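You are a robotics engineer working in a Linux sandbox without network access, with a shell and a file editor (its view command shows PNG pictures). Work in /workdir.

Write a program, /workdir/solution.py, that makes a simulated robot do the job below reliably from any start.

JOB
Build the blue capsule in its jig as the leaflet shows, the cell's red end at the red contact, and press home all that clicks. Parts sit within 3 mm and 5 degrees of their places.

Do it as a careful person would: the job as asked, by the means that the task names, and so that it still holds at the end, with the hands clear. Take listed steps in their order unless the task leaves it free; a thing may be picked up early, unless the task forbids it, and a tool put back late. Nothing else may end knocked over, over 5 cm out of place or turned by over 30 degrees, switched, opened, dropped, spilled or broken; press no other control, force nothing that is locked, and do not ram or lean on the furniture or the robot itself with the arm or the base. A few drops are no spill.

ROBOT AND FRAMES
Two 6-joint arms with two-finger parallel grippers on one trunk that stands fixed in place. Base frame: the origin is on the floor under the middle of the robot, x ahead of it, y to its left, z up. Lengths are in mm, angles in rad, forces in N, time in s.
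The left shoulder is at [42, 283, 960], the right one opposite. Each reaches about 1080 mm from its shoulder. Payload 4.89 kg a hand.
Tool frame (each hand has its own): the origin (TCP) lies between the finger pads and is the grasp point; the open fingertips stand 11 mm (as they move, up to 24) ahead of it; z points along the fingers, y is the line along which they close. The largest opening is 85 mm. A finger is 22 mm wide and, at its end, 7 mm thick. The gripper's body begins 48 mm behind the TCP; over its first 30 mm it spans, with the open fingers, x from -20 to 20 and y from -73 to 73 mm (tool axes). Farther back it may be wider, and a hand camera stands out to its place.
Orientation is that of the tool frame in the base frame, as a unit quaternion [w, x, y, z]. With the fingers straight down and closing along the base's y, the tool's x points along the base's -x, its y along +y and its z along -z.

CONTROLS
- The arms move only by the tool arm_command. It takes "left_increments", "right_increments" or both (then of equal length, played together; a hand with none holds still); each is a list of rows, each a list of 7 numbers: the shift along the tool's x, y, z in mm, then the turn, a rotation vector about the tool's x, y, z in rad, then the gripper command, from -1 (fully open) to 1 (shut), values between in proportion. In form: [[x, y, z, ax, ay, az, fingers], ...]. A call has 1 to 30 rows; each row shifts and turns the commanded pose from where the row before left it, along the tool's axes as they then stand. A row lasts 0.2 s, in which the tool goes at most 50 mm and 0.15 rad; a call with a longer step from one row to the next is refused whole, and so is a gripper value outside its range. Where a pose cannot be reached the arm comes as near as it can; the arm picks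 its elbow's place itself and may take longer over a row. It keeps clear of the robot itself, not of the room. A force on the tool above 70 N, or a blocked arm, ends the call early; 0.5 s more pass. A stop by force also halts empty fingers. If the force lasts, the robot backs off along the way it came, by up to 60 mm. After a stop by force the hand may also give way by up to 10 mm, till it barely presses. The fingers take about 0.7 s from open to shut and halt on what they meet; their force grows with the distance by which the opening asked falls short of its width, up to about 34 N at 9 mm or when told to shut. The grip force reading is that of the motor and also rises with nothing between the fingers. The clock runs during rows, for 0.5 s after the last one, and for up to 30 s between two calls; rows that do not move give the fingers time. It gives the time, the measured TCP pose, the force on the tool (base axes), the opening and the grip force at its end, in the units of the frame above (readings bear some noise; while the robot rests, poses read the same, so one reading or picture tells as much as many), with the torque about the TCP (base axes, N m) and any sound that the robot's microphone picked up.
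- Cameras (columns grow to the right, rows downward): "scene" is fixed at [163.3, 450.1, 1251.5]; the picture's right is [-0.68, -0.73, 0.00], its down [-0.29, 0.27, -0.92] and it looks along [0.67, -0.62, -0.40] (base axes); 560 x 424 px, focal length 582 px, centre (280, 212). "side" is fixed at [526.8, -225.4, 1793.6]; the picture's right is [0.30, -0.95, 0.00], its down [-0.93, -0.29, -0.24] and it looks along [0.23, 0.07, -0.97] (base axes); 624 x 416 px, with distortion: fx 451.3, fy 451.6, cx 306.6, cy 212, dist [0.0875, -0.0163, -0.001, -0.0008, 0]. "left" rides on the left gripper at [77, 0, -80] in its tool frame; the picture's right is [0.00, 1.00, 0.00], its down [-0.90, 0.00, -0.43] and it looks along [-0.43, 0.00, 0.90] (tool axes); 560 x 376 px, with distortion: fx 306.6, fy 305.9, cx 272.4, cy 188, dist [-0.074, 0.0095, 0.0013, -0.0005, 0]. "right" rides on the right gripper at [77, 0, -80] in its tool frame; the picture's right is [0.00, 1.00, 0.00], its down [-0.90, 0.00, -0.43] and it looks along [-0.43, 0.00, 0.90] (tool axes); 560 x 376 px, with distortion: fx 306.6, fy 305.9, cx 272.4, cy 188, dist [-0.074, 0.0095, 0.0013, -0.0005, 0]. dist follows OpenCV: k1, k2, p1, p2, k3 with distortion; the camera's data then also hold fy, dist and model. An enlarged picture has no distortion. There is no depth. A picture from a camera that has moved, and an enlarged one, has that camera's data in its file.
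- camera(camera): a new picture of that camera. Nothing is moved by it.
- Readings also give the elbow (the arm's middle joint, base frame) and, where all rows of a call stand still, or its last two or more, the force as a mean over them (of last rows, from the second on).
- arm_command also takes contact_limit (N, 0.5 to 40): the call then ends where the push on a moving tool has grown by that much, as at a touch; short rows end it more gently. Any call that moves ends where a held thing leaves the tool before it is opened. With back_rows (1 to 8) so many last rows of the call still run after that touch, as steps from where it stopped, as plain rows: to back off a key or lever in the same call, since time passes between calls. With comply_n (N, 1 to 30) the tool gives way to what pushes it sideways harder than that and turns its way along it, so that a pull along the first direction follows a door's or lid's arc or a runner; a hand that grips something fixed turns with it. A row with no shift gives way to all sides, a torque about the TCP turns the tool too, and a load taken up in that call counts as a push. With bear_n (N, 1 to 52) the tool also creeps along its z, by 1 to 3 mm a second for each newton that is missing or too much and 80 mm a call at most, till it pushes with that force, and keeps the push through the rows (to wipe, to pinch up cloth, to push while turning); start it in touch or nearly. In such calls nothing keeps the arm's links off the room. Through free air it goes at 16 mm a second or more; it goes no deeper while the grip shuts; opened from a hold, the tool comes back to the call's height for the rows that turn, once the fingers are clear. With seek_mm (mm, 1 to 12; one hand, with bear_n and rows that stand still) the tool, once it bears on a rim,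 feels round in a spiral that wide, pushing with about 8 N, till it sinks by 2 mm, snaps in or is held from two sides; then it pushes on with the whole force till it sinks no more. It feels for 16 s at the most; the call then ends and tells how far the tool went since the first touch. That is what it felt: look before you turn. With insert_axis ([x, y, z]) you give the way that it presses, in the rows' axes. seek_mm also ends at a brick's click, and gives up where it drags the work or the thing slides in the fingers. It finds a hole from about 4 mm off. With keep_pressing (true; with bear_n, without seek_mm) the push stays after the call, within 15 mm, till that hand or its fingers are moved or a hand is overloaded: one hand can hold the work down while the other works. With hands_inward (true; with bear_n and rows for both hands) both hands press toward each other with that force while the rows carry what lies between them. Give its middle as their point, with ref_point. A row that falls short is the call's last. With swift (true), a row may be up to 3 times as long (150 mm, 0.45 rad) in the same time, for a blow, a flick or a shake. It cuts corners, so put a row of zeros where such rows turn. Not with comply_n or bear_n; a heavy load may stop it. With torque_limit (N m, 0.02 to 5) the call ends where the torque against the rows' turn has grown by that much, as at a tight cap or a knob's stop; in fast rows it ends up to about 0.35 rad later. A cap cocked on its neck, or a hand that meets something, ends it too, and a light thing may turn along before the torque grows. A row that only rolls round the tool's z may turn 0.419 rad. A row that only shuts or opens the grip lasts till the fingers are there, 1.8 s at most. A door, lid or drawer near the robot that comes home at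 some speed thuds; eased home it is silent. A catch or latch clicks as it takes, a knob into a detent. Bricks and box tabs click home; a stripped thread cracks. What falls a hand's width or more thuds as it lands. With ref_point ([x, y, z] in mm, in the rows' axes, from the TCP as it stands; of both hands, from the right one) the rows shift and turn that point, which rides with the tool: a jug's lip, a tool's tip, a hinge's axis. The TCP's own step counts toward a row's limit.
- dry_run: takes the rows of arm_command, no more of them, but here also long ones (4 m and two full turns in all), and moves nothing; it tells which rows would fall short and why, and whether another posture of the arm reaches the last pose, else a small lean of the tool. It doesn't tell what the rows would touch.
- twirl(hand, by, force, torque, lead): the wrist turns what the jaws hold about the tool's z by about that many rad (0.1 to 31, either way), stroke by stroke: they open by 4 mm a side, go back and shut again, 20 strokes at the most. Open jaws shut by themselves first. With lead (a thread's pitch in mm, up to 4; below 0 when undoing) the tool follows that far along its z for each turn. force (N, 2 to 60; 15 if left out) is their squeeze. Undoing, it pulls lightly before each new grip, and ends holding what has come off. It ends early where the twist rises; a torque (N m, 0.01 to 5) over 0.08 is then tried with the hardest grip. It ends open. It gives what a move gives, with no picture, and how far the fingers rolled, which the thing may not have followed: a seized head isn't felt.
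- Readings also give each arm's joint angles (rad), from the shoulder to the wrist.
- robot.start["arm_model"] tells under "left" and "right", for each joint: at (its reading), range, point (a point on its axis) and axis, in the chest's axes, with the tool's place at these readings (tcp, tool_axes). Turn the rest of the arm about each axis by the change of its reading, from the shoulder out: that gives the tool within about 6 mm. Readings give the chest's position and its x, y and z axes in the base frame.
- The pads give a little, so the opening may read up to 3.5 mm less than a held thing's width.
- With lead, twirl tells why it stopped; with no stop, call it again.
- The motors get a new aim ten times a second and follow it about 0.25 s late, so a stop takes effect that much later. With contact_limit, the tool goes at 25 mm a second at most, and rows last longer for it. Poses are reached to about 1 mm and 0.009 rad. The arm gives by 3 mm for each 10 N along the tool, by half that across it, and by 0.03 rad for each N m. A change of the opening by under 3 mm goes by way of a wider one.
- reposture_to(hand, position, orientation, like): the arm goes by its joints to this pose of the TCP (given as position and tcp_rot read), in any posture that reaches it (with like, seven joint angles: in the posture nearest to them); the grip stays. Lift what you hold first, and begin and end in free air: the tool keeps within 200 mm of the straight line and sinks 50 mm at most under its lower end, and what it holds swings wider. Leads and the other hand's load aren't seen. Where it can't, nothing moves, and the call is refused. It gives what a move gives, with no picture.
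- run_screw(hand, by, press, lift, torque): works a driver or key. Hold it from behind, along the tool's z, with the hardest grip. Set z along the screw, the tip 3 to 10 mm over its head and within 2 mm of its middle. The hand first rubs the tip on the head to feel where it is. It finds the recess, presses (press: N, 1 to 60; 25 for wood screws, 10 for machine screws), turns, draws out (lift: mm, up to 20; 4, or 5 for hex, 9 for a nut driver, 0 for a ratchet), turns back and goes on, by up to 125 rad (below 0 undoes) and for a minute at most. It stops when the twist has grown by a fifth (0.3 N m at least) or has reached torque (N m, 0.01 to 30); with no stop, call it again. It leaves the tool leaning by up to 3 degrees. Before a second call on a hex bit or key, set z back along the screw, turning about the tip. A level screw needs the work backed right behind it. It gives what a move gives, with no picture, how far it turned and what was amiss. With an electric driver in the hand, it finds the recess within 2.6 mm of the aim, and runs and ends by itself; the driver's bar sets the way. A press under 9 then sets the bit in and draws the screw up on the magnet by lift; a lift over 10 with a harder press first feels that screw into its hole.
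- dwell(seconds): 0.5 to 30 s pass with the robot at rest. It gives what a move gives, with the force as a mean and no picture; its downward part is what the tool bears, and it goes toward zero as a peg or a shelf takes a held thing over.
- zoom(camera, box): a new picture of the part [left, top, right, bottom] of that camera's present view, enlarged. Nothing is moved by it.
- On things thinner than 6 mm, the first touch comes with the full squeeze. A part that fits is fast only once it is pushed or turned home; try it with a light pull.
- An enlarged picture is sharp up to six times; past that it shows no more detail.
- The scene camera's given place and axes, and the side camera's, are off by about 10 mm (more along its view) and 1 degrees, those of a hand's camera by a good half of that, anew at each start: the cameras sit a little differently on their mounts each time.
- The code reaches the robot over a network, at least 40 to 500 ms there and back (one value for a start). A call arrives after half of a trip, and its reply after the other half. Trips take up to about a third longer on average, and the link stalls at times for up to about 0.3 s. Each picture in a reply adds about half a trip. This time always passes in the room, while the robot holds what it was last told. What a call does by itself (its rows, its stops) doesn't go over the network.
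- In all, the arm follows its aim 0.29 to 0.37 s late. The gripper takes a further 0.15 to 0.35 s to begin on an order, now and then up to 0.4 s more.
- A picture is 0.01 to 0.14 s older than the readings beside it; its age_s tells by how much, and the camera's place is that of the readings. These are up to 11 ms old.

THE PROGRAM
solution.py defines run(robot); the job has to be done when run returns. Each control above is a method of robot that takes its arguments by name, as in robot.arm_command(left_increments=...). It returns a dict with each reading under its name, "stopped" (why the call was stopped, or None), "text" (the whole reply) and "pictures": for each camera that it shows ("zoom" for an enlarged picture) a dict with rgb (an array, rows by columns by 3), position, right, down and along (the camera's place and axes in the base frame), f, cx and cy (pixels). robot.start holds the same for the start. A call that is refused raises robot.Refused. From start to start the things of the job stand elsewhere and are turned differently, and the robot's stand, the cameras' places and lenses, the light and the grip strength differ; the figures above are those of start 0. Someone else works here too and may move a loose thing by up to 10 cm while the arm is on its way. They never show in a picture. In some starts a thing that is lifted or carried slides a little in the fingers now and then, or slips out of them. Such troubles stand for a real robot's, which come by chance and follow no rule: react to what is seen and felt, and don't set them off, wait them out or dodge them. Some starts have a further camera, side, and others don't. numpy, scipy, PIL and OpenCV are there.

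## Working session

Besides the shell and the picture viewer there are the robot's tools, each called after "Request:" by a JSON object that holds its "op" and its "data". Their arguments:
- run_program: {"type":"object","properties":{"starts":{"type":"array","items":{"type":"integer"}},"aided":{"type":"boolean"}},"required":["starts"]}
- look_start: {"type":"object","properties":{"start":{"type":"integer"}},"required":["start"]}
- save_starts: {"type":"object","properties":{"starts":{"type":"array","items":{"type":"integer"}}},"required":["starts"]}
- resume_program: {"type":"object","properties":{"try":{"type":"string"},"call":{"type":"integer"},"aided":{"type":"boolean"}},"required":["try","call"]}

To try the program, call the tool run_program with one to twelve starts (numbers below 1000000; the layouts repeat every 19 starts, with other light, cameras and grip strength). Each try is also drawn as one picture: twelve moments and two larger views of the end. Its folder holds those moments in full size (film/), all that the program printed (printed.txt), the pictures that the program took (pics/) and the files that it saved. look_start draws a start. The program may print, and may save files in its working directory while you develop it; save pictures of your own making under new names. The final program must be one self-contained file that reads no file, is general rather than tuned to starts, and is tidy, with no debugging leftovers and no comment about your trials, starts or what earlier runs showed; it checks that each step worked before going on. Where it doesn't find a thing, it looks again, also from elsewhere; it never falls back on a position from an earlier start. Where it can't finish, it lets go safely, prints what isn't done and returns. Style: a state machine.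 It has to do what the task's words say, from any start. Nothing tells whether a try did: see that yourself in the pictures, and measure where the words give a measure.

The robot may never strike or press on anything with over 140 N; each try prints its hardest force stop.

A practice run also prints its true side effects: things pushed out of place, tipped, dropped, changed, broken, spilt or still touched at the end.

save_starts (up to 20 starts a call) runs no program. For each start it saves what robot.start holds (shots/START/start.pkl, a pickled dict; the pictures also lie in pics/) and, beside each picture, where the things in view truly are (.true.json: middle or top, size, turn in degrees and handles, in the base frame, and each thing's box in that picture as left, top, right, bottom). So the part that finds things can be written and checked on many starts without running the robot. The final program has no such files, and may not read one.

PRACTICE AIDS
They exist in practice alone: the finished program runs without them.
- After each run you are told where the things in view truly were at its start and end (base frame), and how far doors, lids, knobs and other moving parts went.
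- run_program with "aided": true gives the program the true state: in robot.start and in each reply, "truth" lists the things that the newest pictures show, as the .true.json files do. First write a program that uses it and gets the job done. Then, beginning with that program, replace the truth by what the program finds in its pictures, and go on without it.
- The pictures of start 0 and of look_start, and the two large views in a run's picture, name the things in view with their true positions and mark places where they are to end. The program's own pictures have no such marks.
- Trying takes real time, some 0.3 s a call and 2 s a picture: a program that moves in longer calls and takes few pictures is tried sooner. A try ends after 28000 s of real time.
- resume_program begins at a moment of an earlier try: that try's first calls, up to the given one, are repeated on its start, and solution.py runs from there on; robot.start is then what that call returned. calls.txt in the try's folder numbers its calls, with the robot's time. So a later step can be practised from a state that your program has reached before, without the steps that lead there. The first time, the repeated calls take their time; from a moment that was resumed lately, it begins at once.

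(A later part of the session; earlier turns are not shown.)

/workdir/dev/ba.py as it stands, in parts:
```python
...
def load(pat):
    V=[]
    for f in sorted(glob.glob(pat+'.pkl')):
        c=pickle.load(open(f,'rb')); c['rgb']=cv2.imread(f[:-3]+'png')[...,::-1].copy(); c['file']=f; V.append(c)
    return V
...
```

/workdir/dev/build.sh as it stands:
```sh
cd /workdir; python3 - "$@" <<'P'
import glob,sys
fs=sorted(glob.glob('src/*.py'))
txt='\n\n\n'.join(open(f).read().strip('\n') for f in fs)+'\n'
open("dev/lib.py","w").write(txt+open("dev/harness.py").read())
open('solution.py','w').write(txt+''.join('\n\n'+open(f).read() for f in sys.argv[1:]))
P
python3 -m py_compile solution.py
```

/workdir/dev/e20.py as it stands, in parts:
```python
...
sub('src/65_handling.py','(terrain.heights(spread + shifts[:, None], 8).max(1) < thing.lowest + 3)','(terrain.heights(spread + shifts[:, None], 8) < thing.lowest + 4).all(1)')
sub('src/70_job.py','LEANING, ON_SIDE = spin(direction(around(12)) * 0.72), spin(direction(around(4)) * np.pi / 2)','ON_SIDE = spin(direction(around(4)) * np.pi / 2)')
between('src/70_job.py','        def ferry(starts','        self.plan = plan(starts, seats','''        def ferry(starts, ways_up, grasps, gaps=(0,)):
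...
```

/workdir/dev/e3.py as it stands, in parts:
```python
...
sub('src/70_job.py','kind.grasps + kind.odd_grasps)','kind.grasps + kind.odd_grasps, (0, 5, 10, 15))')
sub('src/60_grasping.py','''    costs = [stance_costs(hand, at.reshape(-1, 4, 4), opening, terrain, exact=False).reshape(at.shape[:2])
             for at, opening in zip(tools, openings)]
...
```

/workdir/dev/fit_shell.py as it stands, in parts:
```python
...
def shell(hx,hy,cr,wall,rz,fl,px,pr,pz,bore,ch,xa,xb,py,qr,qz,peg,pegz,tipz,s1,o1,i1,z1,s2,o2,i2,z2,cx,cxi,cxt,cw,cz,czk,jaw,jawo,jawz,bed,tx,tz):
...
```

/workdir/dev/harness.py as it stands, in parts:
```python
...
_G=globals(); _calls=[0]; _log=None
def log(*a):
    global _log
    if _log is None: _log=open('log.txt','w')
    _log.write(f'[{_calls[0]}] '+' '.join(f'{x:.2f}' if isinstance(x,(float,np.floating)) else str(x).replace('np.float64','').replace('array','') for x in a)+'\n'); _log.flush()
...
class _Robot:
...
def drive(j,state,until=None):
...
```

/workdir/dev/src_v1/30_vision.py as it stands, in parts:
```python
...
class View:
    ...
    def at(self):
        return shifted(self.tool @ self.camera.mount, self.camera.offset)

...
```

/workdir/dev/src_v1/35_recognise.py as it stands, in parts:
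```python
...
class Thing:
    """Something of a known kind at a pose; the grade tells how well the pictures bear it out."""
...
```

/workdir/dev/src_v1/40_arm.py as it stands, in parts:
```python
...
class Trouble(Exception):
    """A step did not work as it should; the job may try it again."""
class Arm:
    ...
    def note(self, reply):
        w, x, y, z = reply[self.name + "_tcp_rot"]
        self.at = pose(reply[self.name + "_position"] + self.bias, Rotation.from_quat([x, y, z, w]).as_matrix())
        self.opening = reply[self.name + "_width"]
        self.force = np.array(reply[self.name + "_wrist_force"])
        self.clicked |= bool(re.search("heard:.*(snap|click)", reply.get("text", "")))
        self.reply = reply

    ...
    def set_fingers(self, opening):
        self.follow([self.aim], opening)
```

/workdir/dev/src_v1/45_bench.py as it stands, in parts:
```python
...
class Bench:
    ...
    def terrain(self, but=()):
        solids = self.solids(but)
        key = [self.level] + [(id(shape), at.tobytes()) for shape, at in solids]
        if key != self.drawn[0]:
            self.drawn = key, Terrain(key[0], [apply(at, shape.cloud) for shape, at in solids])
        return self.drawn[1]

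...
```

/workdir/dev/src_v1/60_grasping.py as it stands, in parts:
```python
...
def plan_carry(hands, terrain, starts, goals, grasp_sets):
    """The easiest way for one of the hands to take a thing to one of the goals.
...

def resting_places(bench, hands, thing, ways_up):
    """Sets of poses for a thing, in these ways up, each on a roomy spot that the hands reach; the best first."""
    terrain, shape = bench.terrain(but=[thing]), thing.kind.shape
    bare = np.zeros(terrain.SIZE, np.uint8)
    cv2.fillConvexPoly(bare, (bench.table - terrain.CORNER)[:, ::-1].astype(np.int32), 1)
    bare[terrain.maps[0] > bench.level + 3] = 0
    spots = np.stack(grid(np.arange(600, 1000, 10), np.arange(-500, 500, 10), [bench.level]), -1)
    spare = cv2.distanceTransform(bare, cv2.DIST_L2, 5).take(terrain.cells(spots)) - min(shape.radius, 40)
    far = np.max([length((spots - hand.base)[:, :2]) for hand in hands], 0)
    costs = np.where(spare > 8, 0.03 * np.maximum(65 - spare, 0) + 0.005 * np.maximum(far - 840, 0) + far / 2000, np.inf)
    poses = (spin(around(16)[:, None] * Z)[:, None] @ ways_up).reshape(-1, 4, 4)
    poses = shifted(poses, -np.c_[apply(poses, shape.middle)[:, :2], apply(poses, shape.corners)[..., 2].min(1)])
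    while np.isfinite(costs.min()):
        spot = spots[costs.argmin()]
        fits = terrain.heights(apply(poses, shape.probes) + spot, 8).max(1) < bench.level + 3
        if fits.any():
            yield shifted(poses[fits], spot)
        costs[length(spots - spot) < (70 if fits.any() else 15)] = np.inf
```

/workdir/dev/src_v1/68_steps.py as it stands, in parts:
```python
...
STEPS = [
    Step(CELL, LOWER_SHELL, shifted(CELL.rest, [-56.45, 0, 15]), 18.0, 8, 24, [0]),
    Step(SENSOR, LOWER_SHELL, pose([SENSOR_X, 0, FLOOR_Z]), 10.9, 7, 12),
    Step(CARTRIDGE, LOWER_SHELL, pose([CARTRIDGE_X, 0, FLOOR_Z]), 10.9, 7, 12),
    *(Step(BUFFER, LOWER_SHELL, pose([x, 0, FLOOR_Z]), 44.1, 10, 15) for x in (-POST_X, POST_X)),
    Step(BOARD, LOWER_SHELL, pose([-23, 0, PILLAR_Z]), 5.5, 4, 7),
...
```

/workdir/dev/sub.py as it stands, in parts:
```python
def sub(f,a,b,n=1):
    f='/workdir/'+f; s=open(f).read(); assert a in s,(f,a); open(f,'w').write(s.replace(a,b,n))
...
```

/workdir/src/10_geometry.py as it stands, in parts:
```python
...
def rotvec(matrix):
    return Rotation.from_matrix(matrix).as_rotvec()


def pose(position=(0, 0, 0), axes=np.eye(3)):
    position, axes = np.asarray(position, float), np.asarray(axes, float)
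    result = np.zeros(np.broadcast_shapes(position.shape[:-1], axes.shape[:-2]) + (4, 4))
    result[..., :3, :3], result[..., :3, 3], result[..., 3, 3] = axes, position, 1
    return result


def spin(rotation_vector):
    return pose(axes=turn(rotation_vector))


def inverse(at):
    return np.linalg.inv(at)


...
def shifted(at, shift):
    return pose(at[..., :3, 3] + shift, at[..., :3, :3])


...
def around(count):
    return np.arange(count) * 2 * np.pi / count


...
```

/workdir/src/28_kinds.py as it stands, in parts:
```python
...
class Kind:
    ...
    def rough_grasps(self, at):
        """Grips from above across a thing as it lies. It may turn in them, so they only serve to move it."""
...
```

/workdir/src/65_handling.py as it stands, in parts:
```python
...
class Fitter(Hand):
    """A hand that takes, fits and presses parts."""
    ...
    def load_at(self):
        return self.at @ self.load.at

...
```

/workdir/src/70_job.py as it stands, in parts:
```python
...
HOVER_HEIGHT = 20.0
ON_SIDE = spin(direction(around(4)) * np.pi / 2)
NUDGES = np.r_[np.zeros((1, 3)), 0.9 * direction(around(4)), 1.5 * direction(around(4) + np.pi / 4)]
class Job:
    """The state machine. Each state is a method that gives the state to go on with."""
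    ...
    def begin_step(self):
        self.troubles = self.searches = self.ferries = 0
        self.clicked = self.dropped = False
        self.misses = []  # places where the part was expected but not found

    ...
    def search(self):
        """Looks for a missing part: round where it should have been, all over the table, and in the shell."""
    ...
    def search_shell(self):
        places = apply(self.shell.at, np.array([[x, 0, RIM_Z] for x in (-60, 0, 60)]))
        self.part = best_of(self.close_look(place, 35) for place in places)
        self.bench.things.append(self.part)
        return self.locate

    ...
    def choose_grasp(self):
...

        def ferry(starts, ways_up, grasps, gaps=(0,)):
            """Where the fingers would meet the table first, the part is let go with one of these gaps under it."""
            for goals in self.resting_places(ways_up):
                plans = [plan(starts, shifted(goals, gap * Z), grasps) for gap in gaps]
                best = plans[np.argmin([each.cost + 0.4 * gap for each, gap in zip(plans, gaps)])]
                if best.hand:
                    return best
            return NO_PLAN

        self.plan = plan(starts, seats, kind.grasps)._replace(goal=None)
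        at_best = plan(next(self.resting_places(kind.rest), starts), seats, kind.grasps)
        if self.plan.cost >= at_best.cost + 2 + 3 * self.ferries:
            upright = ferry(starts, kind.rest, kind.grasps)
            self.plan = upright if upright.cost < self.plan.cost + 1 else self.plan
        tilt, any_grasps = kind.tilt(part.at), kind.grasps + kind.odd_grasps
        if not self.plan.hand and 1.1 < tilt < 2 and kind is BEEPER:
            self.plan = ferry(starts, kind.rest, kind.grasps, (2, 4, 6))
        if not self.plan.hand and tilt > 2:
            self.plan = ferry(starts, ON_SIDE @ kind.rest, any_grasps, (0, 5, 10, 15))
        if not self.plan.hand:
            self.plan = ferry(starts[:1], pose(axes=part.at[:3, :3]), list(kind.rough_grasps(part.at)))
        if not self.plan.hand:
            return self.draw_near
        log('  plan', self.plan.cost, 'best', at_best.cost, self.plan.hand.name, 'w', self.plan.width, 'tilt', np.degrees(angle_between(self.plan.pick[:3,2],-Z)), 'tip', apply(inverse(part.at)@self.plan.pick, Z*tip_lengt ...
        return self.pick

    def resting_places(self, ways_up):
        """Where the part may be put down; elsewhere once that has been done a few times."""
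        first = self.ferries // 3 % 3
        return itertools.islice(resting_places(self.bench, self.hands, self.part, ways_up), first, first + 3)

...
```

```bash
cd /workdir/dev && cat > e21.py <<'E'
from sub import *
sub('src/60_grasping.py','def resting_places(bench, hands, thing, ways_up):','def resting_places(bench, hands, thing, ways_up, yaws):')
sub('src/60_grasping.py','spin(around(16)[:, None] * Z)[:, None] @ ways_up','spin(yaws[:, None] * Z)[:, None] @ ways_up')
sub('src/70_job.py','    def resting_places(self, ways_up):','    def resting_places(self, ways_up, yaws=ANY_YAW):')
sub('src/70_job.py','self.part, ways_up), first','self.part, ways_up, yaws), first')
sub('src/70_job.py','ON_SIDE = ','ANY_YAW, CROSSWISE = around(16), around(16)[3:6]\nON_SIDE = ')
sub('src/70_job.py','def ferry(starts, ways_up, grasps, gaps=(0,)):','def ferry(starts, ways_up, grasps, gaps=(0,), yaws=ANY_YAW):')
sub('src/70_job.py','''            for goals in self.resting_places(ways_up):
                plans''','''            for goals in self.resting_places(ways_up, yaws):
                plans''')
sub('src/70_job.py','''            self.plan = ferry(starts[:1], pose(axes=part.at[:3, :3]), list(kind.rough_grasps(part.at)))''',
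'''            self.plan = ferry(starts[:1], pose(axes=part.at[:3, :3]), list(kind.rough_grasps(part.at)), yaws=CROSSWISE)''')
E
python3 e21.py; cat > drops.py <<'E'
# practice only (aided runs): lets go of parts on purpose, or lays them on their side, to try the recovery
_plain_run=run
def run(robot):
    if 'truth' not in robot.start:
        _G['log']=_G['shots']=_G['keep']=lambda *a: None
        return _plain_run(robot)
    start=int(re.search(r'start(\d+)',os.getcwd()).group(1)); rng=np.random.default_rng(start)
    j=Job(_Robot(robot)); todo=set() if start in NO_DROPS+RIGHTING else set(np.flatnonzero(rng.random(12)<.5).tolist())
    fly=Fitter.fly
    def dropping(s,poses,opening=None):
        if s.load and len(j.built) in todo and len(poses)>5 and sys._getframe(2).f_code.co_name in('carry','find_legs'):
            todo.discard(len(j.built)); k=int(len(poses)*rng.uniform(.25,.95)); rows=[]
            for i,g in enumerate((list(poses)+[poses[-1]]*4)[:k+4]):
                st=inverse(s.aim)@g; s.aim=g
                rows.append([*map(float,st[:3,3]),*map(float,rotvec(st[:3,:3])),1 if i<k else 1-2*(s.load_width+16)/85])
            for i in range(0,len(rows),30): s.note(s.robot.arm_command(**{s.name+'_increments':rows[i:i+30]}))
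            log('DROP',s.load.kind.name,k,len(poses),s.load_at[:3,3]-j.shell.at[:3,3])
            s.set_fingers(0); raise Trouble('test drop')
        return fly(s,poses,opening)
    Fitter.fly=dropping
    import builtins; _G['print']=lambda *a: None
    stop=lambda j,s:j.troubles>6 or j.searches>4
    if start in RIGHTING:
        drive(j,j.look_round,lambda j,s:s==j.next_step)
        for i in range(6): j.done[i]=Thing(STEPS[i].kind,j.seat)
        cg=Job.choose_grasp
        def choose_grasp(s):
            out=cg(s)
            if out==s.pick and s.plan.goal is None:
                log('RIGHTED after',s.ferries); s.begin_step(); k=s.part.kind
                for gap in (0,5,10,15):
                    s.plan=plan_carry(s.hands,s.bench.terrain(but=[s.part]),s.part.at@k.symmetries,shifted(next(s.resting_places(ON_SIDE)),gap*Z),k.grasps)
                    if s.plan.hand: break
                else: return None
            return out
        Job.choose_grasp=choose_grasp
        drive(j,j.next_step,lambda j,s:stop(j,s) or j.right.reply['clock']>1100)
    else: drive(j,j.look_round,stop)
    log('END',len(j.built)); builtins.print('built',len(j.built))
NO_DROPS=(176,); RIGHTING=(191,192)
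E
cd ..; export OMP_NUM_THREADS=1; bash dev/build.sh dev/harness.py dev/drops.py; (timeout 500 python3 dev/t30.py pin bung radio cell sensor > /tmp/t30.txt &); timeout 500 python3 dev/t30.py beeper cartridge buffer| grep -v "t4[0-9] \|t55"; sleep 20; cat /tmp/t30.txt | awk '{n=gsub(/->/,"->"); if (n>2 || $0 !~ /SEAT/) print}'; wc -l /tmp/t30.txt
```

```text
drying c t0 -(2.6,w14,l0)-> SEAT 1s
drying c t90 -(7.3,w14,l34)-> t0 -(2.6,w14,l0)-> SEAT 1s
drying c t90 -(6.8,w14,l34)-> t0 -(2.6,w14,l0)-> SEAT 1s
drying c t90 -(6.9,w14,l34)-> t0 -(2.6,w14,l0)-> SEAT 1s
drying c t0 -(2.6,w14,l0)-> SEAT 0s
rubber b t0 -(3.2,w23,l0)-> SEAT 2s
rubber b t90 -(5.3,w23,l46)-> t0 -(3.2,w23,l0)-> SEAT 1s
rubber b t90 -(4.4,w23,l45)-> t0 -(3.2,w23,l0)-> SEAT 1s
rubber b t90 -(4.4,w23,l45)-> t0 -(3.2,w23,l0)-> SEAT 1s
rubber b t0 -(3.2,w23,l0)-> SEAT 0s
beeper m t0 -(3.8,w14,l0)-> SEAT 9s
beeper m t90 -(7.7,w14,l45)-> t0+4 -(3.9,w14,l0)-> SEAT 2s
beeper m t90 -(1.0,w15,l0)-> t90 -(7.8,w14,l45)-> t0+4 -(3.9,w14,l0)-> SEAT 5s
beeper m t90 -(7.7,w14,l45)-> t0+4 -(3.9,w14,l0)-> SEAT 2s
beeper m t90 -(7.7,w14,l45)-> t0+4 -(3.9,w14,l0)-> SEAT 2s
beeper m t90 -(0.9,w15,l0)-> t90 -(7.7,w14,l45)-> t0+4 -(3.9,w14,l0)-> SEAT 4s
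beeper m t90 -(7.7,w14,l45)-> t0+4 -(3.9,w14,l0)-> SEAT 2s
beeper m t90 -(7.8,w14,l45)-> t0+4 -(3.9,w14,l0)-> SEAT 2s
beeper m t90 -(0.9,w15,l0)-> t90 -(1.0,w15,l0)-> t90 -(7.8,w14,l45)-> t0+4 -(3.9,w14,l0)-> SEAT 7s
beeper m t90 -(7.7,w14,l45)-> t0+4 -(3.9,w14,l0)-> SEAT 2s
beeper m t180 -(6.4,w14,l56)-> t90+10 -(7.5,w14,l34)-> t0+6 -(3.8,w14,l0)-> SEAT 4s
beeper m t180 -(6.8,w14,l56)-> t90+10 -(0.9,w15,l0)-> t90 -(6.6,w14,l45)-> t0+4 -(3.9,w14,l0)-> SEAT 7s
beeper m t180 -(6.7,w14,l56)-> t90+10 -(7.5,w14,l34)-> t0+6 -(3.9,w14,l0)-> SEAT 4s
sensor t180 -(4.1,w22,l56)-> t90 -(6.2,w22,l34)-> t0 -(2.1,w22,l0)-> SEAT 2s
sensor t180 -(4.2,w22,l56)-> t90 -(6.5,w22,l34)-> t0 -(2.1,w22,l0)-> SEAT 2s
sensor t180 -(4.2,w22,l56)-> t90 -(6.5,w22,l34)-> t0 -(2.1,w22,l0)-> SEAT 2s
radio mo t90 -(1.7,w18,l0)-> t90 -(5.5,w15,l34)-> t0 -(3.1,w15,l0)-> SEAT 3s
radio mo t180 -(5.0,w15,l56)-> t90 -(1.7,w18,l0)-> t90 -(4.3,w15,l45)-> t0 -(3.0,w15,l0)-> SEAT 5s
radio mo t180 -(4.9,w15,l45)-> t90+5 -(5.0,w15,l34)-> t0 -(3.1,w15,l0)-> SEAT 3s
radio mo t180 -(5.2,w15,l56)-> t90 -(5.0,w15,l34)-> t0 -(3.1,w15,l0)-> SEAT 3s
push pin t90 -(0.9,w15,l0)-> t90 -(8.5,w14,l34)-> t0 -(4.3,w14,l0)-> SEAT 2s
push pin t134 -(4.9,w14,l44)-> t90 -(6.3,w14,l56)-> t0 -(4.3,w14,l0)-> SEAT 1s
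push pin t134 -(5.4,w14,l4)-> t90 -(0.9,w15,l0)-> t90 -(6.4,w14,l45)-> t0 -(4.3,w14,l0)-> SEAT 3s
push pin t134 -(5.4,w14,l4)-> t90 -(7.2,w14,l34)-> t0 -(4.3,w14,l0)-> SEAT 1s
push pin t180 -(7.0,w14,l56)-> t90+10 -(7.2,w14,l34)-> t0 -(4.3,w14,l0)-> SEAT 1s
push pin t180 -(7.0,w14,l56)-> t90+10 -(1.0,w15,l0)-> t90 -(6.4,w14,l45)-> t0 -(4.3,w14,l0)-> SEAT 3s
push pin t180 -(7.1,w14,l56)-> t90+10 -(0.9,w15,l0)-> t90 -(6.4,w14,l45)-> t0 -(4.3,w14,l0)-> SEAT 3s
rubber b t90 -(1.9,w18,l0)-> t90 -(0.9,w15,l0)-> t90 -(1.9,w18,l0)-> t90 -(1.9,w18,l0)-> t90 -(1.0,w15,l0)-> t90 8s
rubber b t90 -(1.7,w18,l0)-> t90 -(1.8,w18,l0)-> t90 -(1.7,w18,l0)-> t90 -(1.8,w18,l0)-> t90 -(1.7,w18,l0)-> t90 8s
rubber b t90 -(0.9,w15,l0)-> t90 -(1.9,w18,l0)-> t90 -(0.9,w15,l0)-> t90 -(1.9,w18,l0)-> t90 -(0.9,w15,l0)-> t90 8s
rubber b t180 -(7.1,w19,l56)-> t90+10 -(1.9,w18,l0)-> t90 -(0.9,w15,l0)-> t90 -(1.9,w18,l0)-> t90 -(0.9,w15,l0)-> t90 7s
51 /tmp/t30.txt
```

```bash
cd /workdir; sed -i 's/1.1 < tilt < 2 and kind is BEEPER:/1.1 < tilt < 2 and kind in (BEEPER, BUNG):/' src/70_job.py; export OMP_NUM_THREADS=1; bash dev/build.sh dev/harness.py dev/drops.py; timeout 300 python3 dev/t30.py bung | tail -7; rm -rf runs/034_*/pics
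```

```text
rubber b t56 -(4.3,w19,l45)-> t0 -(4.3,w19,l0)-> SEAT 0s
rubber b t90 -(5.8,w19,l56)-> t0+4 -(4.3,w19,l0)-> SEAT 0s
rubber b t90 -(1.7,w18,l0)-> t90 -(7.3,w19,l57)-> t0+2 -(4.3,w19,l0)-> SEAT 2s
rubber b t90 -(7.3,w19,l57)-> t0+2 -(4.3,w19,l0)-> SEAT 0s
rubber b t180 -(7.1,w19,l56)-> t90+10 -(7.8,w19,l34)-> t0+2 -(4.3,w19,l0)-> SEAT 1s
rubber b t180 -(7.1,w19,l56)-> t90+10 -(1.9,w18,l0)-> t90 -(6.1,w19,l45)-> t0+4 -(4.3,w19,l0)-> SEAT 3s
rubber b t180 -(7.1,w19,l56)-> t90+10 -(1.9,w18,l0)-> t90 -(6.1,w19,l45)-> t0+4 -(4.3,w19,l0)-> SEAT 3s
```

Request:
{"op": "run_program", "data": {"starts": [176,191,192,193,194,195,196,197,198,199,200,201], "aided": true}}

```text
start 176: the program ran to its end; ended at 1033 s after 519 calls; force stops 0; side effects: none; picture: runs/035_start176/film.png
truly, at the start (base frame, mm): rubber buffer middle [833.0, 73.0, 776.0], turned 146.0 degrees; rubber buffer middle [838.0, -77.0, 758.0], turned 59.0 degrees; brass sensor middle [872.0, 232.0, 751.0], turned -18.0 degrees; drying cartridge middle [866.0, 36.0, 776.0], turned -115.0 degrees; logger board middle [894.0, -562.0, 747.0], turned 175.0 degrees; green cell middle [766.0, -79.0, 749.0], turned 175.0 degrees; radio module middle [754.0, -135.0, 748.0], turned 77.0 degrees; beeper module middle [793.0, -498.0, 760.0], turned -22.0 degrees; upper shell middle [1065.0, -416.0, 753.0], turned -116.0 degrees; push pin middle [781.0, -219.0, 751.0], turned -99.0 degrees; push pin middle [969.0, -377.0, 751.0], turned -19.0 degrees; rubber bung middle [773.0, -275.0, 747.0], turned 111.0 degrees; kitting block middle [828.0, -423.0, 749.0], turned -94.0 degrees; lower shell middle [908.0, -195.0, 771.0], turned -90.0 degrees
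truly, at the end (base frame, mm): rubber buffer middle [908.0, -122.0, 769.0], turned 163.0 degrees; rubber buffer middle [907.0, -270.0, 769.0], turned 134.0 degrees; brass sensor middle [908.0, -224.0, 768.0], turned -89.0 degrees; drying cartridge middle [908.0, -247.0, 769.0], turned 129.0 degrees; logger board middle [908.0, -173.0, 782.0], turned -90.0 degrees; green cell middle [908.0, -172.0, 763.0], turned -90.0 degrees; radio module middle [908.0, -175.0, 786.0], turned -91.0 degrees; beeper module middle [910.0, -198.0, 785.0], turned -90.0 degrees; upper shell middle [908.0, -196.0, 787.0], turned -90.0 degrees; push pin middle [908.0, -122.0, 798.0], turned -91.0 degrees; push pin middle [908.0, -270.0, 798.0], turned -18.0 degrees; rubber bung middle [908.0, -196.0, 802.0], turned 111.0 degrees
built 12

start 191: the program ran to its end; ended at 1102 s after 542 calls; force stops 0; side effects: logger beeper is still touched; picture: runs/035_start191/film.png
truly, at the start (base frame, mm): rubber buffer middle [820.0, 296.0, 758.0], turned -39.0 degrees; rubber buffer middle [694.0, 57.0, 758.0], turned -89.0 degrees; brass sensor middle [775.0, 289.0, 757.0], turned -112.0 degrees; drying cartridge middle [800.0, 38.0, 758.0], turned -95.0 degrees; logger board middle [624.0, -292.0, 765.0], turned -172.0 degrees; green cell middle [892.0, 56.0, 749.0], turned -111.0 degrees; radio module middle [922.0, -28.0, 748.0], turned -120.0 degrees; beeper module middle [928.0, -176.0, 748.0], turned -76.0 degrees; upper shell middle [914.0, -421.0, 753.0], turned -167.0 degrees; push pin middle [706.0, -63.0, 751.0], turned 147.0 degrees; push pin middle [716.0, -460.0, 751.0], turned -176.0 degrees; rubber bung middle [925.0, -233.0, 747.0], turned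 73.0 degrees; kitting block middle [691.0, -332.0, 749.0], turned -82.0 degrees; lower shell middle [808.0, -95.0, 771.0], turned -90.0 degrees; kitting block middle [787.0, 172.0, 749.0], turned -89.0 degrees
truly, at the end (base frame, mm): rubber buffer middle [820.0, 296.0, 758.0], turned -39.0 degrees; rubber buffer middle [694.0, 57.0, 758.0], turned -89.0 degrees; brass sensor middle [775.0, 289.0, 757.0], turned -112.0 degrees; drying cartridge middle [800.0, 38.0, 758.0], turned -95.0 degrees; logger board middle [624.0, -292.0, 765.0], turned -172.0 degrees; green cell middle [892.0, 56.0, 749.0], turned -111.0 degrees; radio module middle [922.0, -28.0, 748.0], turned -120.0 degrees; beeper module middle [680.0, -169.0, 763.0], turned -51.0 degrees; upper shell middle [914.0, -421.0, 753.0], turned -167.0 degrees; push pin middle [706.0, -63.0, 751.0], turned 147.0 degrees; push pin middle [716.0, -460.0, 751.0], turned -176.0 degrees; rubber bung middle [925.0, -233.0, 747.0], turned 73.0 degrees; kitting block middle [691.0, -332.0, 749.0], turned -82.0 degrees; lower shell middle [808.0, -95.0, 771.0], turned -90.0 degrees; kitting block middle [787.0, 172.0, 749.0], turned -89.0 degrees; capsule leaflet middle [1095.0, -107.0, 873.0], turned -85.0 degrees
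built 6

start 192: the program ran to its end; ended at 1117 s after 523 calls; force stops 0; side effects: logger beeper is still touched; picture: runs/035_start192/film.png
truly, at the start (base frame, mm): rubber buffer middle [678.0, -43.0, 758.0], turned -123.0 degrees; rubber buffer middle [864.0, 58.0, 758.0], turned 37.0 degrees; brass sensor middle [647.0, 117.0, 757.0], turned 33.0 degrees; drying cartridge middle [905.0, -107.0, 747.0], turned 75.0 degrees; logger board middle [932.0, -199.0, 747.0], turned 89.0 degrees; green cell middle [932.0, 181.0, 749.0], turned -110.0 degrees; radio module middle [652.0, 58.0, 748.0], turned -102.0 degrees; beeper module middle [717.0, -83.0, 748.0], turned 103.0 degrees; upper shell middle [875.0, -397.0, 753.0], turned -96.0 degrees; push pin middle [702.0, -142.0, 751.0], turned 87.0 degrees; push pin middle [947.0, -273.0, 751.0], turned -107.0 degrees; rubber bung middle [700.0, -263.0, 747.0], turned -56.0 degrees; kitting block middle [784.0, 144.0, 749.0], turned -81.0 degrees; kitting block middle [738.0, -390.0, 749.0], turned -90.0 degrees; lower shell middle [808.0, -145.0, 771.0], turned -90.0 degrees
truly, at the end (base frame, mm): rubber buffer middle [678.0, -43.0, 758.0], turned -123.0 degrees; rubber buffer middle [864.0, 58.0, 758.0], turned 37.0 degrees; brass sensor middle [647.0, 117.0, 757.0], turned 33.0 degrees; drying cartridge middle [905.0, -107.0, 747.0], turned 75.0 degrees; logger board middle [932.0, -199.0, 747.0], turned 89.0 degrees; green cell middle [932.0, 181.0, 749.0], turned -110.0 degrees; radio module middle [652.0, 58.0, 748.0], turned -102.0 degrees; beeper module middle [714.0, -85.0, 763.0], turned -108.0 degrees; upper shell middle [875.0, -397.0, 753.0], turned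 -96.0 degrees; push pin middle [702.0, -142.0, 751.0], turned 87.0 degrees; push pin middle [947.0, -273.0, 751.0], turned -107.0 degrees; rubber bung middle [700.0, -263.0, 747.0], turned -56.0 degrees; lower shell middle [808.0, -145.0, 771.0], turned -90.0 degrees; kitting block middle [784.0, 144.0, 749.0], turned -81.0 degrees; kitting block middle [738.0, -390.0, 749.0], turned -90.0 degrees; capsule leaflet middle [1090.0, -150.0, 873.0], turned -91.0 degrees
built 6

start 193: the program ran to its end; ended at 1811 s after 1046 calls; force stops 0; side effects: none; picture: runs/035_start193/film.png
truly, at the start (base frame, mm): rubber buffer middle [935.0, -116.0, 758.0], turned -113.0 degrees; rubber buffer middle [916.0, 206.0, 751.0], turned 80.0 degrees; brass sensor middle [824.0, 9.0, 757.0], turned 143.0 degrees; drying cartridge middle [681.0, 28.0, 758.0], turned -21.0 degrees; logger board middle [763.0, -202.0, 747.0], turned -2.0 degrees; green cell middle [798.0, 271.0, 749.0], turned -48.0 degrees; radio module middle [780.0, -50.0, 748.0], turned -41.0 degrees; beeper module middle [703.0, -246.0, 748.0], turned -117.0 degrees; upper shell middle [970.0, -384.0, 753.0], turned -92.0 degrees; push pin middle [775.0, -131.0, 751.0], turned 107.0 degrees; push pin middle [1000.0, -209.0, 751.0], turned 24.0 degrees; rubber bung middle [661.0, -364.0, 747.0], turned 119.0 degrees; kitting block middle [781.0, 161.0, 749.0], turned -102.0 degrees; kitting block middle [788.0, -390.0, 749.0], turned -90.0 degrees
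truly, at the end (base frame, mm): rubber buffer middle [858.0, -218.0, 769.0], turned -15.0 degrees; rubber buffer middle [858.0, -70.0, 769.0], turned 152.0 degrees; brass sensor middle [858.0, -173.0, 768.0], turned 74.0 degrees; drying cartridge middle [858.0, -196.0, 769.0], turned 49.0 degrees; logger board middle [858.0, -121.0, 782.0], turned -90.0 degrees; green cell middle [858.0, -121.0, 763.0], turned -90.0 degrees; radio module middle [858.0, -123.0, 786.0], turned -90.0 degrees; beeper module middle [860.0, -147.0, 785.0], turned -90.0 degrees; upper shell middle [858.0, -145.0, 787.0], turned -90.0 degrees; push pin middle [858.0, -71.0, 798.0], turned 107.0 degrees; push pin middle [858.0, -219.0, 798.0], turned 18.0 degrees; rubber bung middle [858.0, -145.0, 802.0], turned 128.0 degrees; kitting block middle [788.0, -390.0, 749.0], turned -90.0 degrees
built 12

start 194: the program ran to its end; ended at 1617 s after 987 calls; force stops 0; side effects: none; picture: runs/035_start194/film.png
truly, at the start (base frame, mm): rubber buffer middle [915.0, -7.0, 758.0], turned -173.0 degrees; rubber buffer middle [915.0, -53.0, 758.0], turned 140.0 degrees; brass sensor middle [794.0, -6.0, 757.0], turned -57.0 degrees; drying cartridge middle [677.0, 122.0, 758.0], turned 174.0 degrees; logger board middle [627.0, -341.0, 747.0], turned 68.0 degrees; green cell middle [633.0, 6.0, 749.0], turned 49.0 degrees; radio module middle [883.0, -138.0, 748.0], turned -17.0 degrees; beeper module middle [819.0, -523.0, 748.0], turned -38.0 degrees; upper shell middle [881.0, -388.0, 753.0], turned -103.0 degrees; push pin middle [878.0, 203.0, 756.0], turned 164.0 degrees; push pin middle [714.0, -486.0, 751.0], turned 160.0 degrees; rubber bung middle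 [621.0, -436.0, 747.0], turned -150.0 degrees; lower shell middle [808.0, -145.0, 771.0], turned -90.0 degrees; kitting block middle [738.0, -390.0, 749.0], turned -90.0 degrees
truly, at the end (base frame, mm): rubber buffer middle [808.0, -220.0, 769.0], turned 31.0 degrees; rubber buffer middle [808.0, -71.0, 769.0], turned -180.0 degrees; brass sensor middle [808.0, -174.0, 768.0], turned -107.0 degrees; drying cartridge middle [808.0, -198.0, 769.0], turned -95.0 degrees; green cell middle [808.0, -122.0, 763.0], turned -90.0 degrees; radio module middle [808.0, -125.0, 786.0], turned -89.0 degrees; beeper module middle [810.0, -149.0, 785.0], turned 90.0 degrees; upper shell middle [808.0, -146.0, 787.0], turned -90.0 degrees; push pin middle [808.0, -220.0, 798.0], turned 50.0 degrees; push pin middle [808.0, -72.0, 798.0], turned 175.0 degrees; rubber bung middle [808.0, -146.0, 802.0], turned 159.0 degrees; kitting block middle [738.0, -390.0, 749.0], turned -90.0 degrees
built 12

start 195: the program ran to its end; ended at 1904 s after 1108 calls; force stops 0; side effects: none; picture: runs/035_start195/film.png
truly, at the start (base frame, mm): rubber buffer middle [833.0, 73.0, 776.0], turned 146.0 degrees; rubber buffer middle [838.0, -77.0, 758.0], turned 59.0 degrees; brass sensor middle [872.0, 232.0, 751.0], turned -18.0 degrees; drying cartridge middle [866.0, 37.0, 776.0], turned -115.0 degrees; logger board middle [894.0, -562.0, 747.0], turned 175.0 degrees; green cell middle [766.0, -79.0, 749.0], turned 175.0 degrees; radio module middle [754.0, -135.0, 748.0], turned 77.0 degrees; beeper module middle [793.0, -497.0, 760.0], turned -22.0 degrees; upper shell middle [1065.0, -416.0, 753.0], turned -116.0 degrees; push pin middle [781.0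, -218.0, 751.0], turned -99.0 degrees; push pin middle [970.0, -377.0, 751.0], turned -19.0 degrees; rubber bung middle [773.0, -275.0, 747.0], turned 111.0 degrees; kitting block middle [910.0, 76.0, 749.0], turned -109.0 degrees
truly, at the end (base frame, mm): rubber buffer middle [908.0, -122.0, 769.0], turned 151.0 degrees; rubber buffer middle [908.0, -269.0, 769.0], turned 135.0 degrees; brass sensor middle [907.0, -224.0, 768.0], turned -18.0 degrees; drying cartridge middle [908.0, -248.0, 769.0], turned 127.0 degrees; logger board middle [908.0, -173.0, 782.0], turned -90.0 degrees; green cell middle [908.0, -171.0, 763.0], turned -90.0 degrees; radio module middle [908.0, -175.0, 786.0], turned -90.0 degrees; beeper module middle [910.0, -198.0, 785.0], turned -90.0 degrees; upper shell middle [908.0, -195.0, 787.0], turned -90.0 degrees; push pin middle [908.0, -121.0, 798.0], turned -93.0 degrees; push pin middle [908.0, -269.0, 798.0], turned 123.0 degrees; rubber bung middle [908.0, -195.0, 802.0], turned 17.0 degrees
built 12

start 196: the program ran to its end; ended at 1386 s after 839 calls; force stops 0; side effects: none; picture: runs/035_start196/film.png
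truly, at the start (base frame, mm): rubber buffer middle [632.0, -217.0, 758.0], turned 55.0 degrees; rubber buffer middle [680.0, 12.0, 752.0], turned -87.0 degrees; brass sensor middle [647.0, -85.0, 757.0], turned -48.0 degrees; drying cartridge middle [927.0, -143.0, 758.0], turned 50.0 degrees; logger board middle [790.0, -623.0, 747.0], turned 78.0 degrees; green cell middle [857.0, 152.0, 749.0], turned 83.0 degrees; radio module middle [937.0, 46.0, 748.0], turned 31.0 degrees; beeper module middle [820.0, -507.0, 748.0], turned 76.0 degrees; upper shell middle [940.0, -606.0, 753.0], turned 175.0 degrees; push pin middle [910.0, -269.0, 751.0], turned 6.0 degrees; push pin middle [682.0, -610.0, 751.0], turned 45.0 degrees; rubber bung middle [725.0, -337.0, 747.0], turned 30.0 degrees; kitting block middle [738.0, -490.0, 749.0], turned -90.0 degrees; lower shell middle [808.0, -245.0, 771.0], turned -90.0 degrees; kitting block middle [807.0, 7.0, 749.0], turned -87.0 degrees; capsule leaflet middle [1083.0, -252.0, 873.0], turned -100.0 degrees
truly, at the end (base frame, mm): rubber buffer middle [809.0, -319.0, 769.0], turned 59.0 degrees; rubber buffer middle [809.0, -171.0, 769.0], turned 103.0 degrees; brass sensor middle [808.0, -274.0, 768.0], turned 131.0 degrees; drying cartridge middle [808.0, -297.0, 769.0], turned -58.0 degrees; logger board middle [808.0, -221.0, 782.0], turned -89.0 degrees; green cell middle [809.0, -221.0, 764.0], turned -90.0 degrees; radio module middle [808.0, -223.0, 786.0], turned -90.0 degrees; beeper module middle [811.0, -247.0, 785.0], turned -89.0 degrees; upper shell middle [759.0, -261.0, 784.0], turned 151.0 degrees; push pin middle [963.0, -312.0, 747.0], turned -107.0 degrees; push pin middle [682.0, -610.0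, 751.0], turned 45.0 degrees; rubber bung middle [725.0, -337.0, 747.0], turned 30.0 degrees; lower shell middle [808.0, -245.0, 771.0], turned -90.0 degrees; kitting block middle [807.0, 7.0, 749.0], turned -87.0 degrees
built 8

start 197: the program ran to its end; ended at 1476 s after 776 calls; force stops 0; side effects: none; picture: runs/035_start197/film.png
truly, at the start (base frame, mm): rubber buffer middle [648.0, 68.0, 758.0], turned -99.0 degrees; rubber buffer middle [939.0, -129.0, 758.0], turned -117.0 degrees; brass sensor middle [812.0, 294.0, 757.0], turned -75.0 degrees; drying cartridge middle [889.0, 62.0, 758.0], turned -7.0 degrees; logger board middle [733.0, -321.0, 765.0], turned -100.0 degrees; green cell middle [601.0, 18.0, 749.0], turned 97.0 degrees; radio module middle [680.0, -4.0, 748.0], turned -169.0 degrees; beeper module middle [648.0, -105.0, 748.0], turned 0.0 degrees; upper shell middle [935.0, -441.0, 753.0], turned -132.0 degrees; push pin middle [912.0, 167.0, 751.0], turned -106.0 degrees; push pin middle [926.0, -248.0, 751.0], turned -140.0 degrees; rubber bung middle [809.0, -400.0, 747.0], turned 85.0 degrees; kitting block middle [788.0, 170.0, 749.0], turned -90.0 degrees; kitting block middle [726.0, -380.0, 749.0], turned -89.0 degrees; lower shell middle [808.0, -95.0, 771.0], turned -90.0 degrees
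truly, at the end (base frame, mm): rubber buffer middle [808.0, -21.0, 769.0], turned -45.0 degrees; rubber buffer middle [808.0, -170.0, 769.0], turned 130.0 degrees; brass sensor middle [808.0, -124.0, 768.0], turned -160.0 degrees; drying cartridge middle [808.0, -148.0, 769.0], turned 51.0 degrees; logger board middle [808.0, -73.0, 782.0], turned -90.0 degrees; green cell middle [808.0, -72.0, 763.0], turned -90.0 degrees; radio module middle [808.0, -75.0, 786.0], turned -90.0 degrees; beeper module middle [810.0, -99.0, 786.0], turned -90.0 degrees; upper shell middle [808.0, -96.0, 787.0], turned -90.0 degrees; push pin middle [808.0, -22.0, 798.0], turned 8.0 degrees; push pin middle [808.0, -170.0, 798.0], turned -141.0 degrees; rubber bung middle [810.0, -96.0, 807.0], turned -99.0 degrees; kitting block middle [726.0, -380.0, 749.0], turned -89.0 degrees
built 12

start 198: the program ran to its end; ended at 1884 s after 993 calls; force stops 0; side effects: none; picture: runs/035_start198/film.png
truly, at the start (base frame, mm): rubber buffer middle [720.0, 165.0, 758.0], turned -119.0 degrees; rubber buffer middle [748.0, 305.0, 758.0], turned -178.0 degrees; brass sensor middle [754.0, -57.0, 757.0], turned -3.0 degrees; drying cartridge middle [786.0, 280.0, 758.0], turned -28.0 degrees; logger board middle [713.0, -145.0, 747.0], turned 36.0 degrees; green cell middle [698.0, 16.0, 749.0], turned -60.0 degrees; radio module middle [921.0, 285.0, 748.0], turned -73.0 degrees; beeper module middle [745.0, -7.0, 748.0], turned -88.0 degrees; upper shell middle [954.0, -391.0, 753.0], turned 77.0 degrees; push pin middle [1059.0, 171.0, 751.0], turned 46.0 degrees; push pin middle [994.0, -236.0, 751.0], turned -137.0 degrees; rubber bung middle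 [711.0, -461.0, 747.0], turned 171.0 degrees
truly, at the end (base frame, mm): rubber buffer middle [858.0, -169.0, 769.0], turned -68.0 degrees; rubber buffer middle [858.0, -21.0, 769.0], turned 87.0 degrees; brass sensor middle [858.0, -124.0, 768.0], turned 74.0 degrees; drying cartridge middle [858.0, -147.0, 769.0], turned 11.0 degrees; logger board middle [858.0, -72.0, 782.0], turned -90.0 degrees; green cell middle [858.0, -71.0, 763.0], turned -90.0 degrees; radio module middle [858.0, -74.0, 786.0], turned -91.0 degrees; beeper module middle [860.0, -97.0, 785.0], turned 90.0 degrees; upper shell middle [858.0, -95.0, 787.0], turned 90.0 degrees; push pin middle [858.0, -21.0, 798.0], turned 31.0 degrees; push pin middle [858.0, -169.0, 798.0], turned -128.0 degrees; rubber bung middle [858.0, -95.0, 802.0], turned 74.0 degrees; kitting block middle [788.0, -340.0, 749.0], turned -90.0 degrees
built 12

start 199: the program ran to its end; ended at 1083 s after 593 calls; force stops 0; side effects: logger beeper on the floor; picture: runs/035_start199/film.png
truly, at the start (base frame, mm): rubber buffer middle [630.0, 35.0, 758.0], turned 12.0 degrees; rubber buffer middle [739.0, 295.0, 758.0], turned 8.0 degrees; brass sensor middle [704.0, -183.0, 757.0], turned -68.0 degrees; drying cartridge middle [890.0, 274.0, 758.0], turned -16.0 degrees; logger board middle [858.0, -480.0, 747.0], turned -56.0 degrees; green cell middle [684.0, 107.0, 749.0], turned 112.0 degrees; radio module middle [613.0, -22.0, 748.0], turned -52.0 degrees; beeper module middle [732.0, -119.0, 748.0], turned 101.0 degrees; upper shell middle [892.0, -278.0, 753.0], turned -93.0 degrees; push pin middle [871.0, -116.0, 751.0], turned 59.0 degrees; push pin middle [640.0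, -117.0, 751.0], turned -98.0 degrees; rubber bung middle [707.0, -475.0, 747.0], turned 165.0 degrees; kitting block middle [738.0, -340.0, 749.0], turned -90.0 degrees; kitting block middle [835.0, 132.0, 749.0], turned -96.0 degrees; lower shell middle [808.0, -95.0, 771.0], turned -90.0 degrees
truly, at the end (base frame, mm): rubber buffer middle [807.0, -170.0, 769.0], turned 68.0 degrees; rubber buffer middle [808.0, -21.0, 769.0], turned 7.0 degrees; brass sensor middle [808.0, -123.0, 768.0], turned 6.0 degrees; drying cartridge middle [807.0, -147.0, 769.0], turned -138.0 degrees; logger board middle [808.0, -72.0, 782.0], turned -90.0 degrees; green cell middle [808.0, -71.0, 763.0], turned -90.0 degrees; radio module middle [613.0, -22.0, 748.0], turned -52.0 degrees; beeper module middle [1227.0, 294.0, 7.0], turned 21.0 degrees; upper shell middle [892.0, -278.0, 753.0], turned -93.0 degrees; push pin middle [871.0, -116.0, 751.0], turned 59.0 degrees; push pin middle [640.0, -117.0, 751.0], turned -98.0 degrees; rubber bung middle [707.0, -475.0, 747.0], turned 165.0 degrees; kitting block middle [738.0, -340.0, 749.0], turned -90.0 degrees; lower shell middle [808.0, -95.0, 771.0], turned -90.0 degrees; capsule leaflet middle [1060.0, -101.0, 873.0], turned -89.0 degrees
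built 6

start 200: the program ran to its end; ended at 1416 s after 894 calls; force stops 0; side effects: none; picture: runs/035_start200/film.png
truly, at the start (base frame, mm): rubber buffer middle [691.0, -13.0, 758.0], turned 119.0 degrees; rubber buffer middle [701.0, 253.0, 758.0], turned 149.0 degrees; brass sensor middle [648.0, 325.0, 757.0], turned -48.0 degrees; drying cartridge middle [744.0, 49.0, 758.0], turned 167.0 degrees; logger board middle [710.0, -105.0, 747.0], turned -63.0 degrees; green cell middle [904.0, 36.0, 749.0], turned -133.0 degrees; radio module middle [905.0, -29.0, 748.0], turned -138.0 degrees; beeper module middle [617.0, -356.0, 748.0], turned 34.0 degrees; upper shell middle [931.0, -209.0, 753.0], turned -79.0 degrees; push pin middle [645.0, 253.0, 751.0], turned -106.0 degrees; push pin middle [935.0, -371.0, 751.0], turned -107.0 degrees; rubber bung middle [638.0, -216.0, 747.0], turned -73.0 degrees; kitting block middle [738.0, -290.0, 749.0], turned -90.0 degrees; lower shell middle [808.0, -45.0, 771.0], turned -90.0 degrees; kitting block middle [814.0, 263.0, 749.0], turned -93.0 degrees
truly, at the end (base frame, mm): rubber buffer middle [809.0, 28.0, 769.0], turned 40.0 degrees; rubber buffer middle [808.0, -120.0, 769.0], turned 143.0 degrees; brass sensor middle [808.0, -74.0, 768.0], turned -138.0 degrees; drying cartridge middle [808.0, -98.0, 769.0], turned 79.0 degrees; logger board middle [808.0, -23.0, 782.0], turned -90.0 degrees; green cell middle [808.0, -22.0, 763.0], turned -90.0 degrees; radio module middle [808.0, -25.0, 786.0], turned -90.0 degrees; beeper module middle [810.0, -48.0, 786.0], turned 90.0 degrees; upper shell middle [808.0, -46.0, 787.0], turned -90.0 degrees; push pin middle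 [808.0, 28.0, 798.0], turned -30.0 degrees; push pin middle [808.0, -120.0, 798.0], turned 69.0 degrees; rubber bung middle [808.0, -46.0, 802.0], turned -65.0 degrees; kitting block middle [738.0, -290.0, 749.0], turned -90.0 degrees
built 12

start 201: the program ran to its end; ended at 1308 s after 756 calls; force stops 0; side effects: none; picture: runs/035_start201/film.png
truly, at the start (base frame, mm): rubber buffer middle [934.0, 252.0, 776.0], turned -102.0 degrees; rubber buffer middle [663.0, 332.0, 758.0], turned 77.0 degrees; brass sensor middle [876.0, 339.0, 757.0], turned 166.0 degrees; drying cartridge middle [714.0, 19.0, 747.0], turned 88.0 degrees; logger board middle [717.0, -148.0, 751.0], turned -52.0 degrees; green cell middle [687.0, 66.0, 749.0], turned 135.0 degrees; radio module middle [847.0, 101.0, 747.0], turned 144.0 degrees; beeper module middle [641.0, -253.0, 748.0], turned -19.0 degrees; upper shell middle [916.0, -310.0, 753.0], turned -115.0 degrees; push pin middle [904.0, 17.0, 751.0], turned -107.0 degrees; push pin middle [612.0, -3.0, 751.0], turned -143.0 degrees; rubber bung middle [941.0, -150.0, 747.0], turned -103.0 degrees; kitting block middle [738.0, -290.0, 749.0], turned -90.0 degrees; kitting block middle [846.0, 203.0, 749.0], turned -86.0 degrees; lower shell middle [808.0, -45.0, 771.0], turned -90.0 degrees
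truly, at the end (base frame, mm): rubber buffer middle [808.0, -119.0, 769.0], turned 170.0 degrees; rubber buffer middle [808.0, 29.0, 769.0], turned -14.0 degrees; brass sensor middle [808.0, -73.0, 768.0], turned 79.0 degrees; drying cartridge middle [808.0, -97.0, 769.0], turned -3.0 degrees; logger board middle [808.0, -22.0, 782.0], turned -90.0 degrees; green cell middle [808.0, -21.0, 763.0], turned -90.0 degrees; radio module middle [808.0, -24.0, 786.0], turned -90.0 degrees; beeper module middle [810.0, -48.0, 785.0], turned -90.0 degrees; upper shell middle [808.0, -45.0, 787.0], turned -90.0 degrees; push pin middle [808.0, 29.0, 798.0], turned -107.0 degrees; push pin middle [808.0, -119.0, 798.0], turned 98.0 degrees; rubber bung middle [808.0, -45.0, 802.0], turned -94.0 degrees; kitting block middle [738.0, -290.0, 749.0], turned -90.0 degrees
built 12
```

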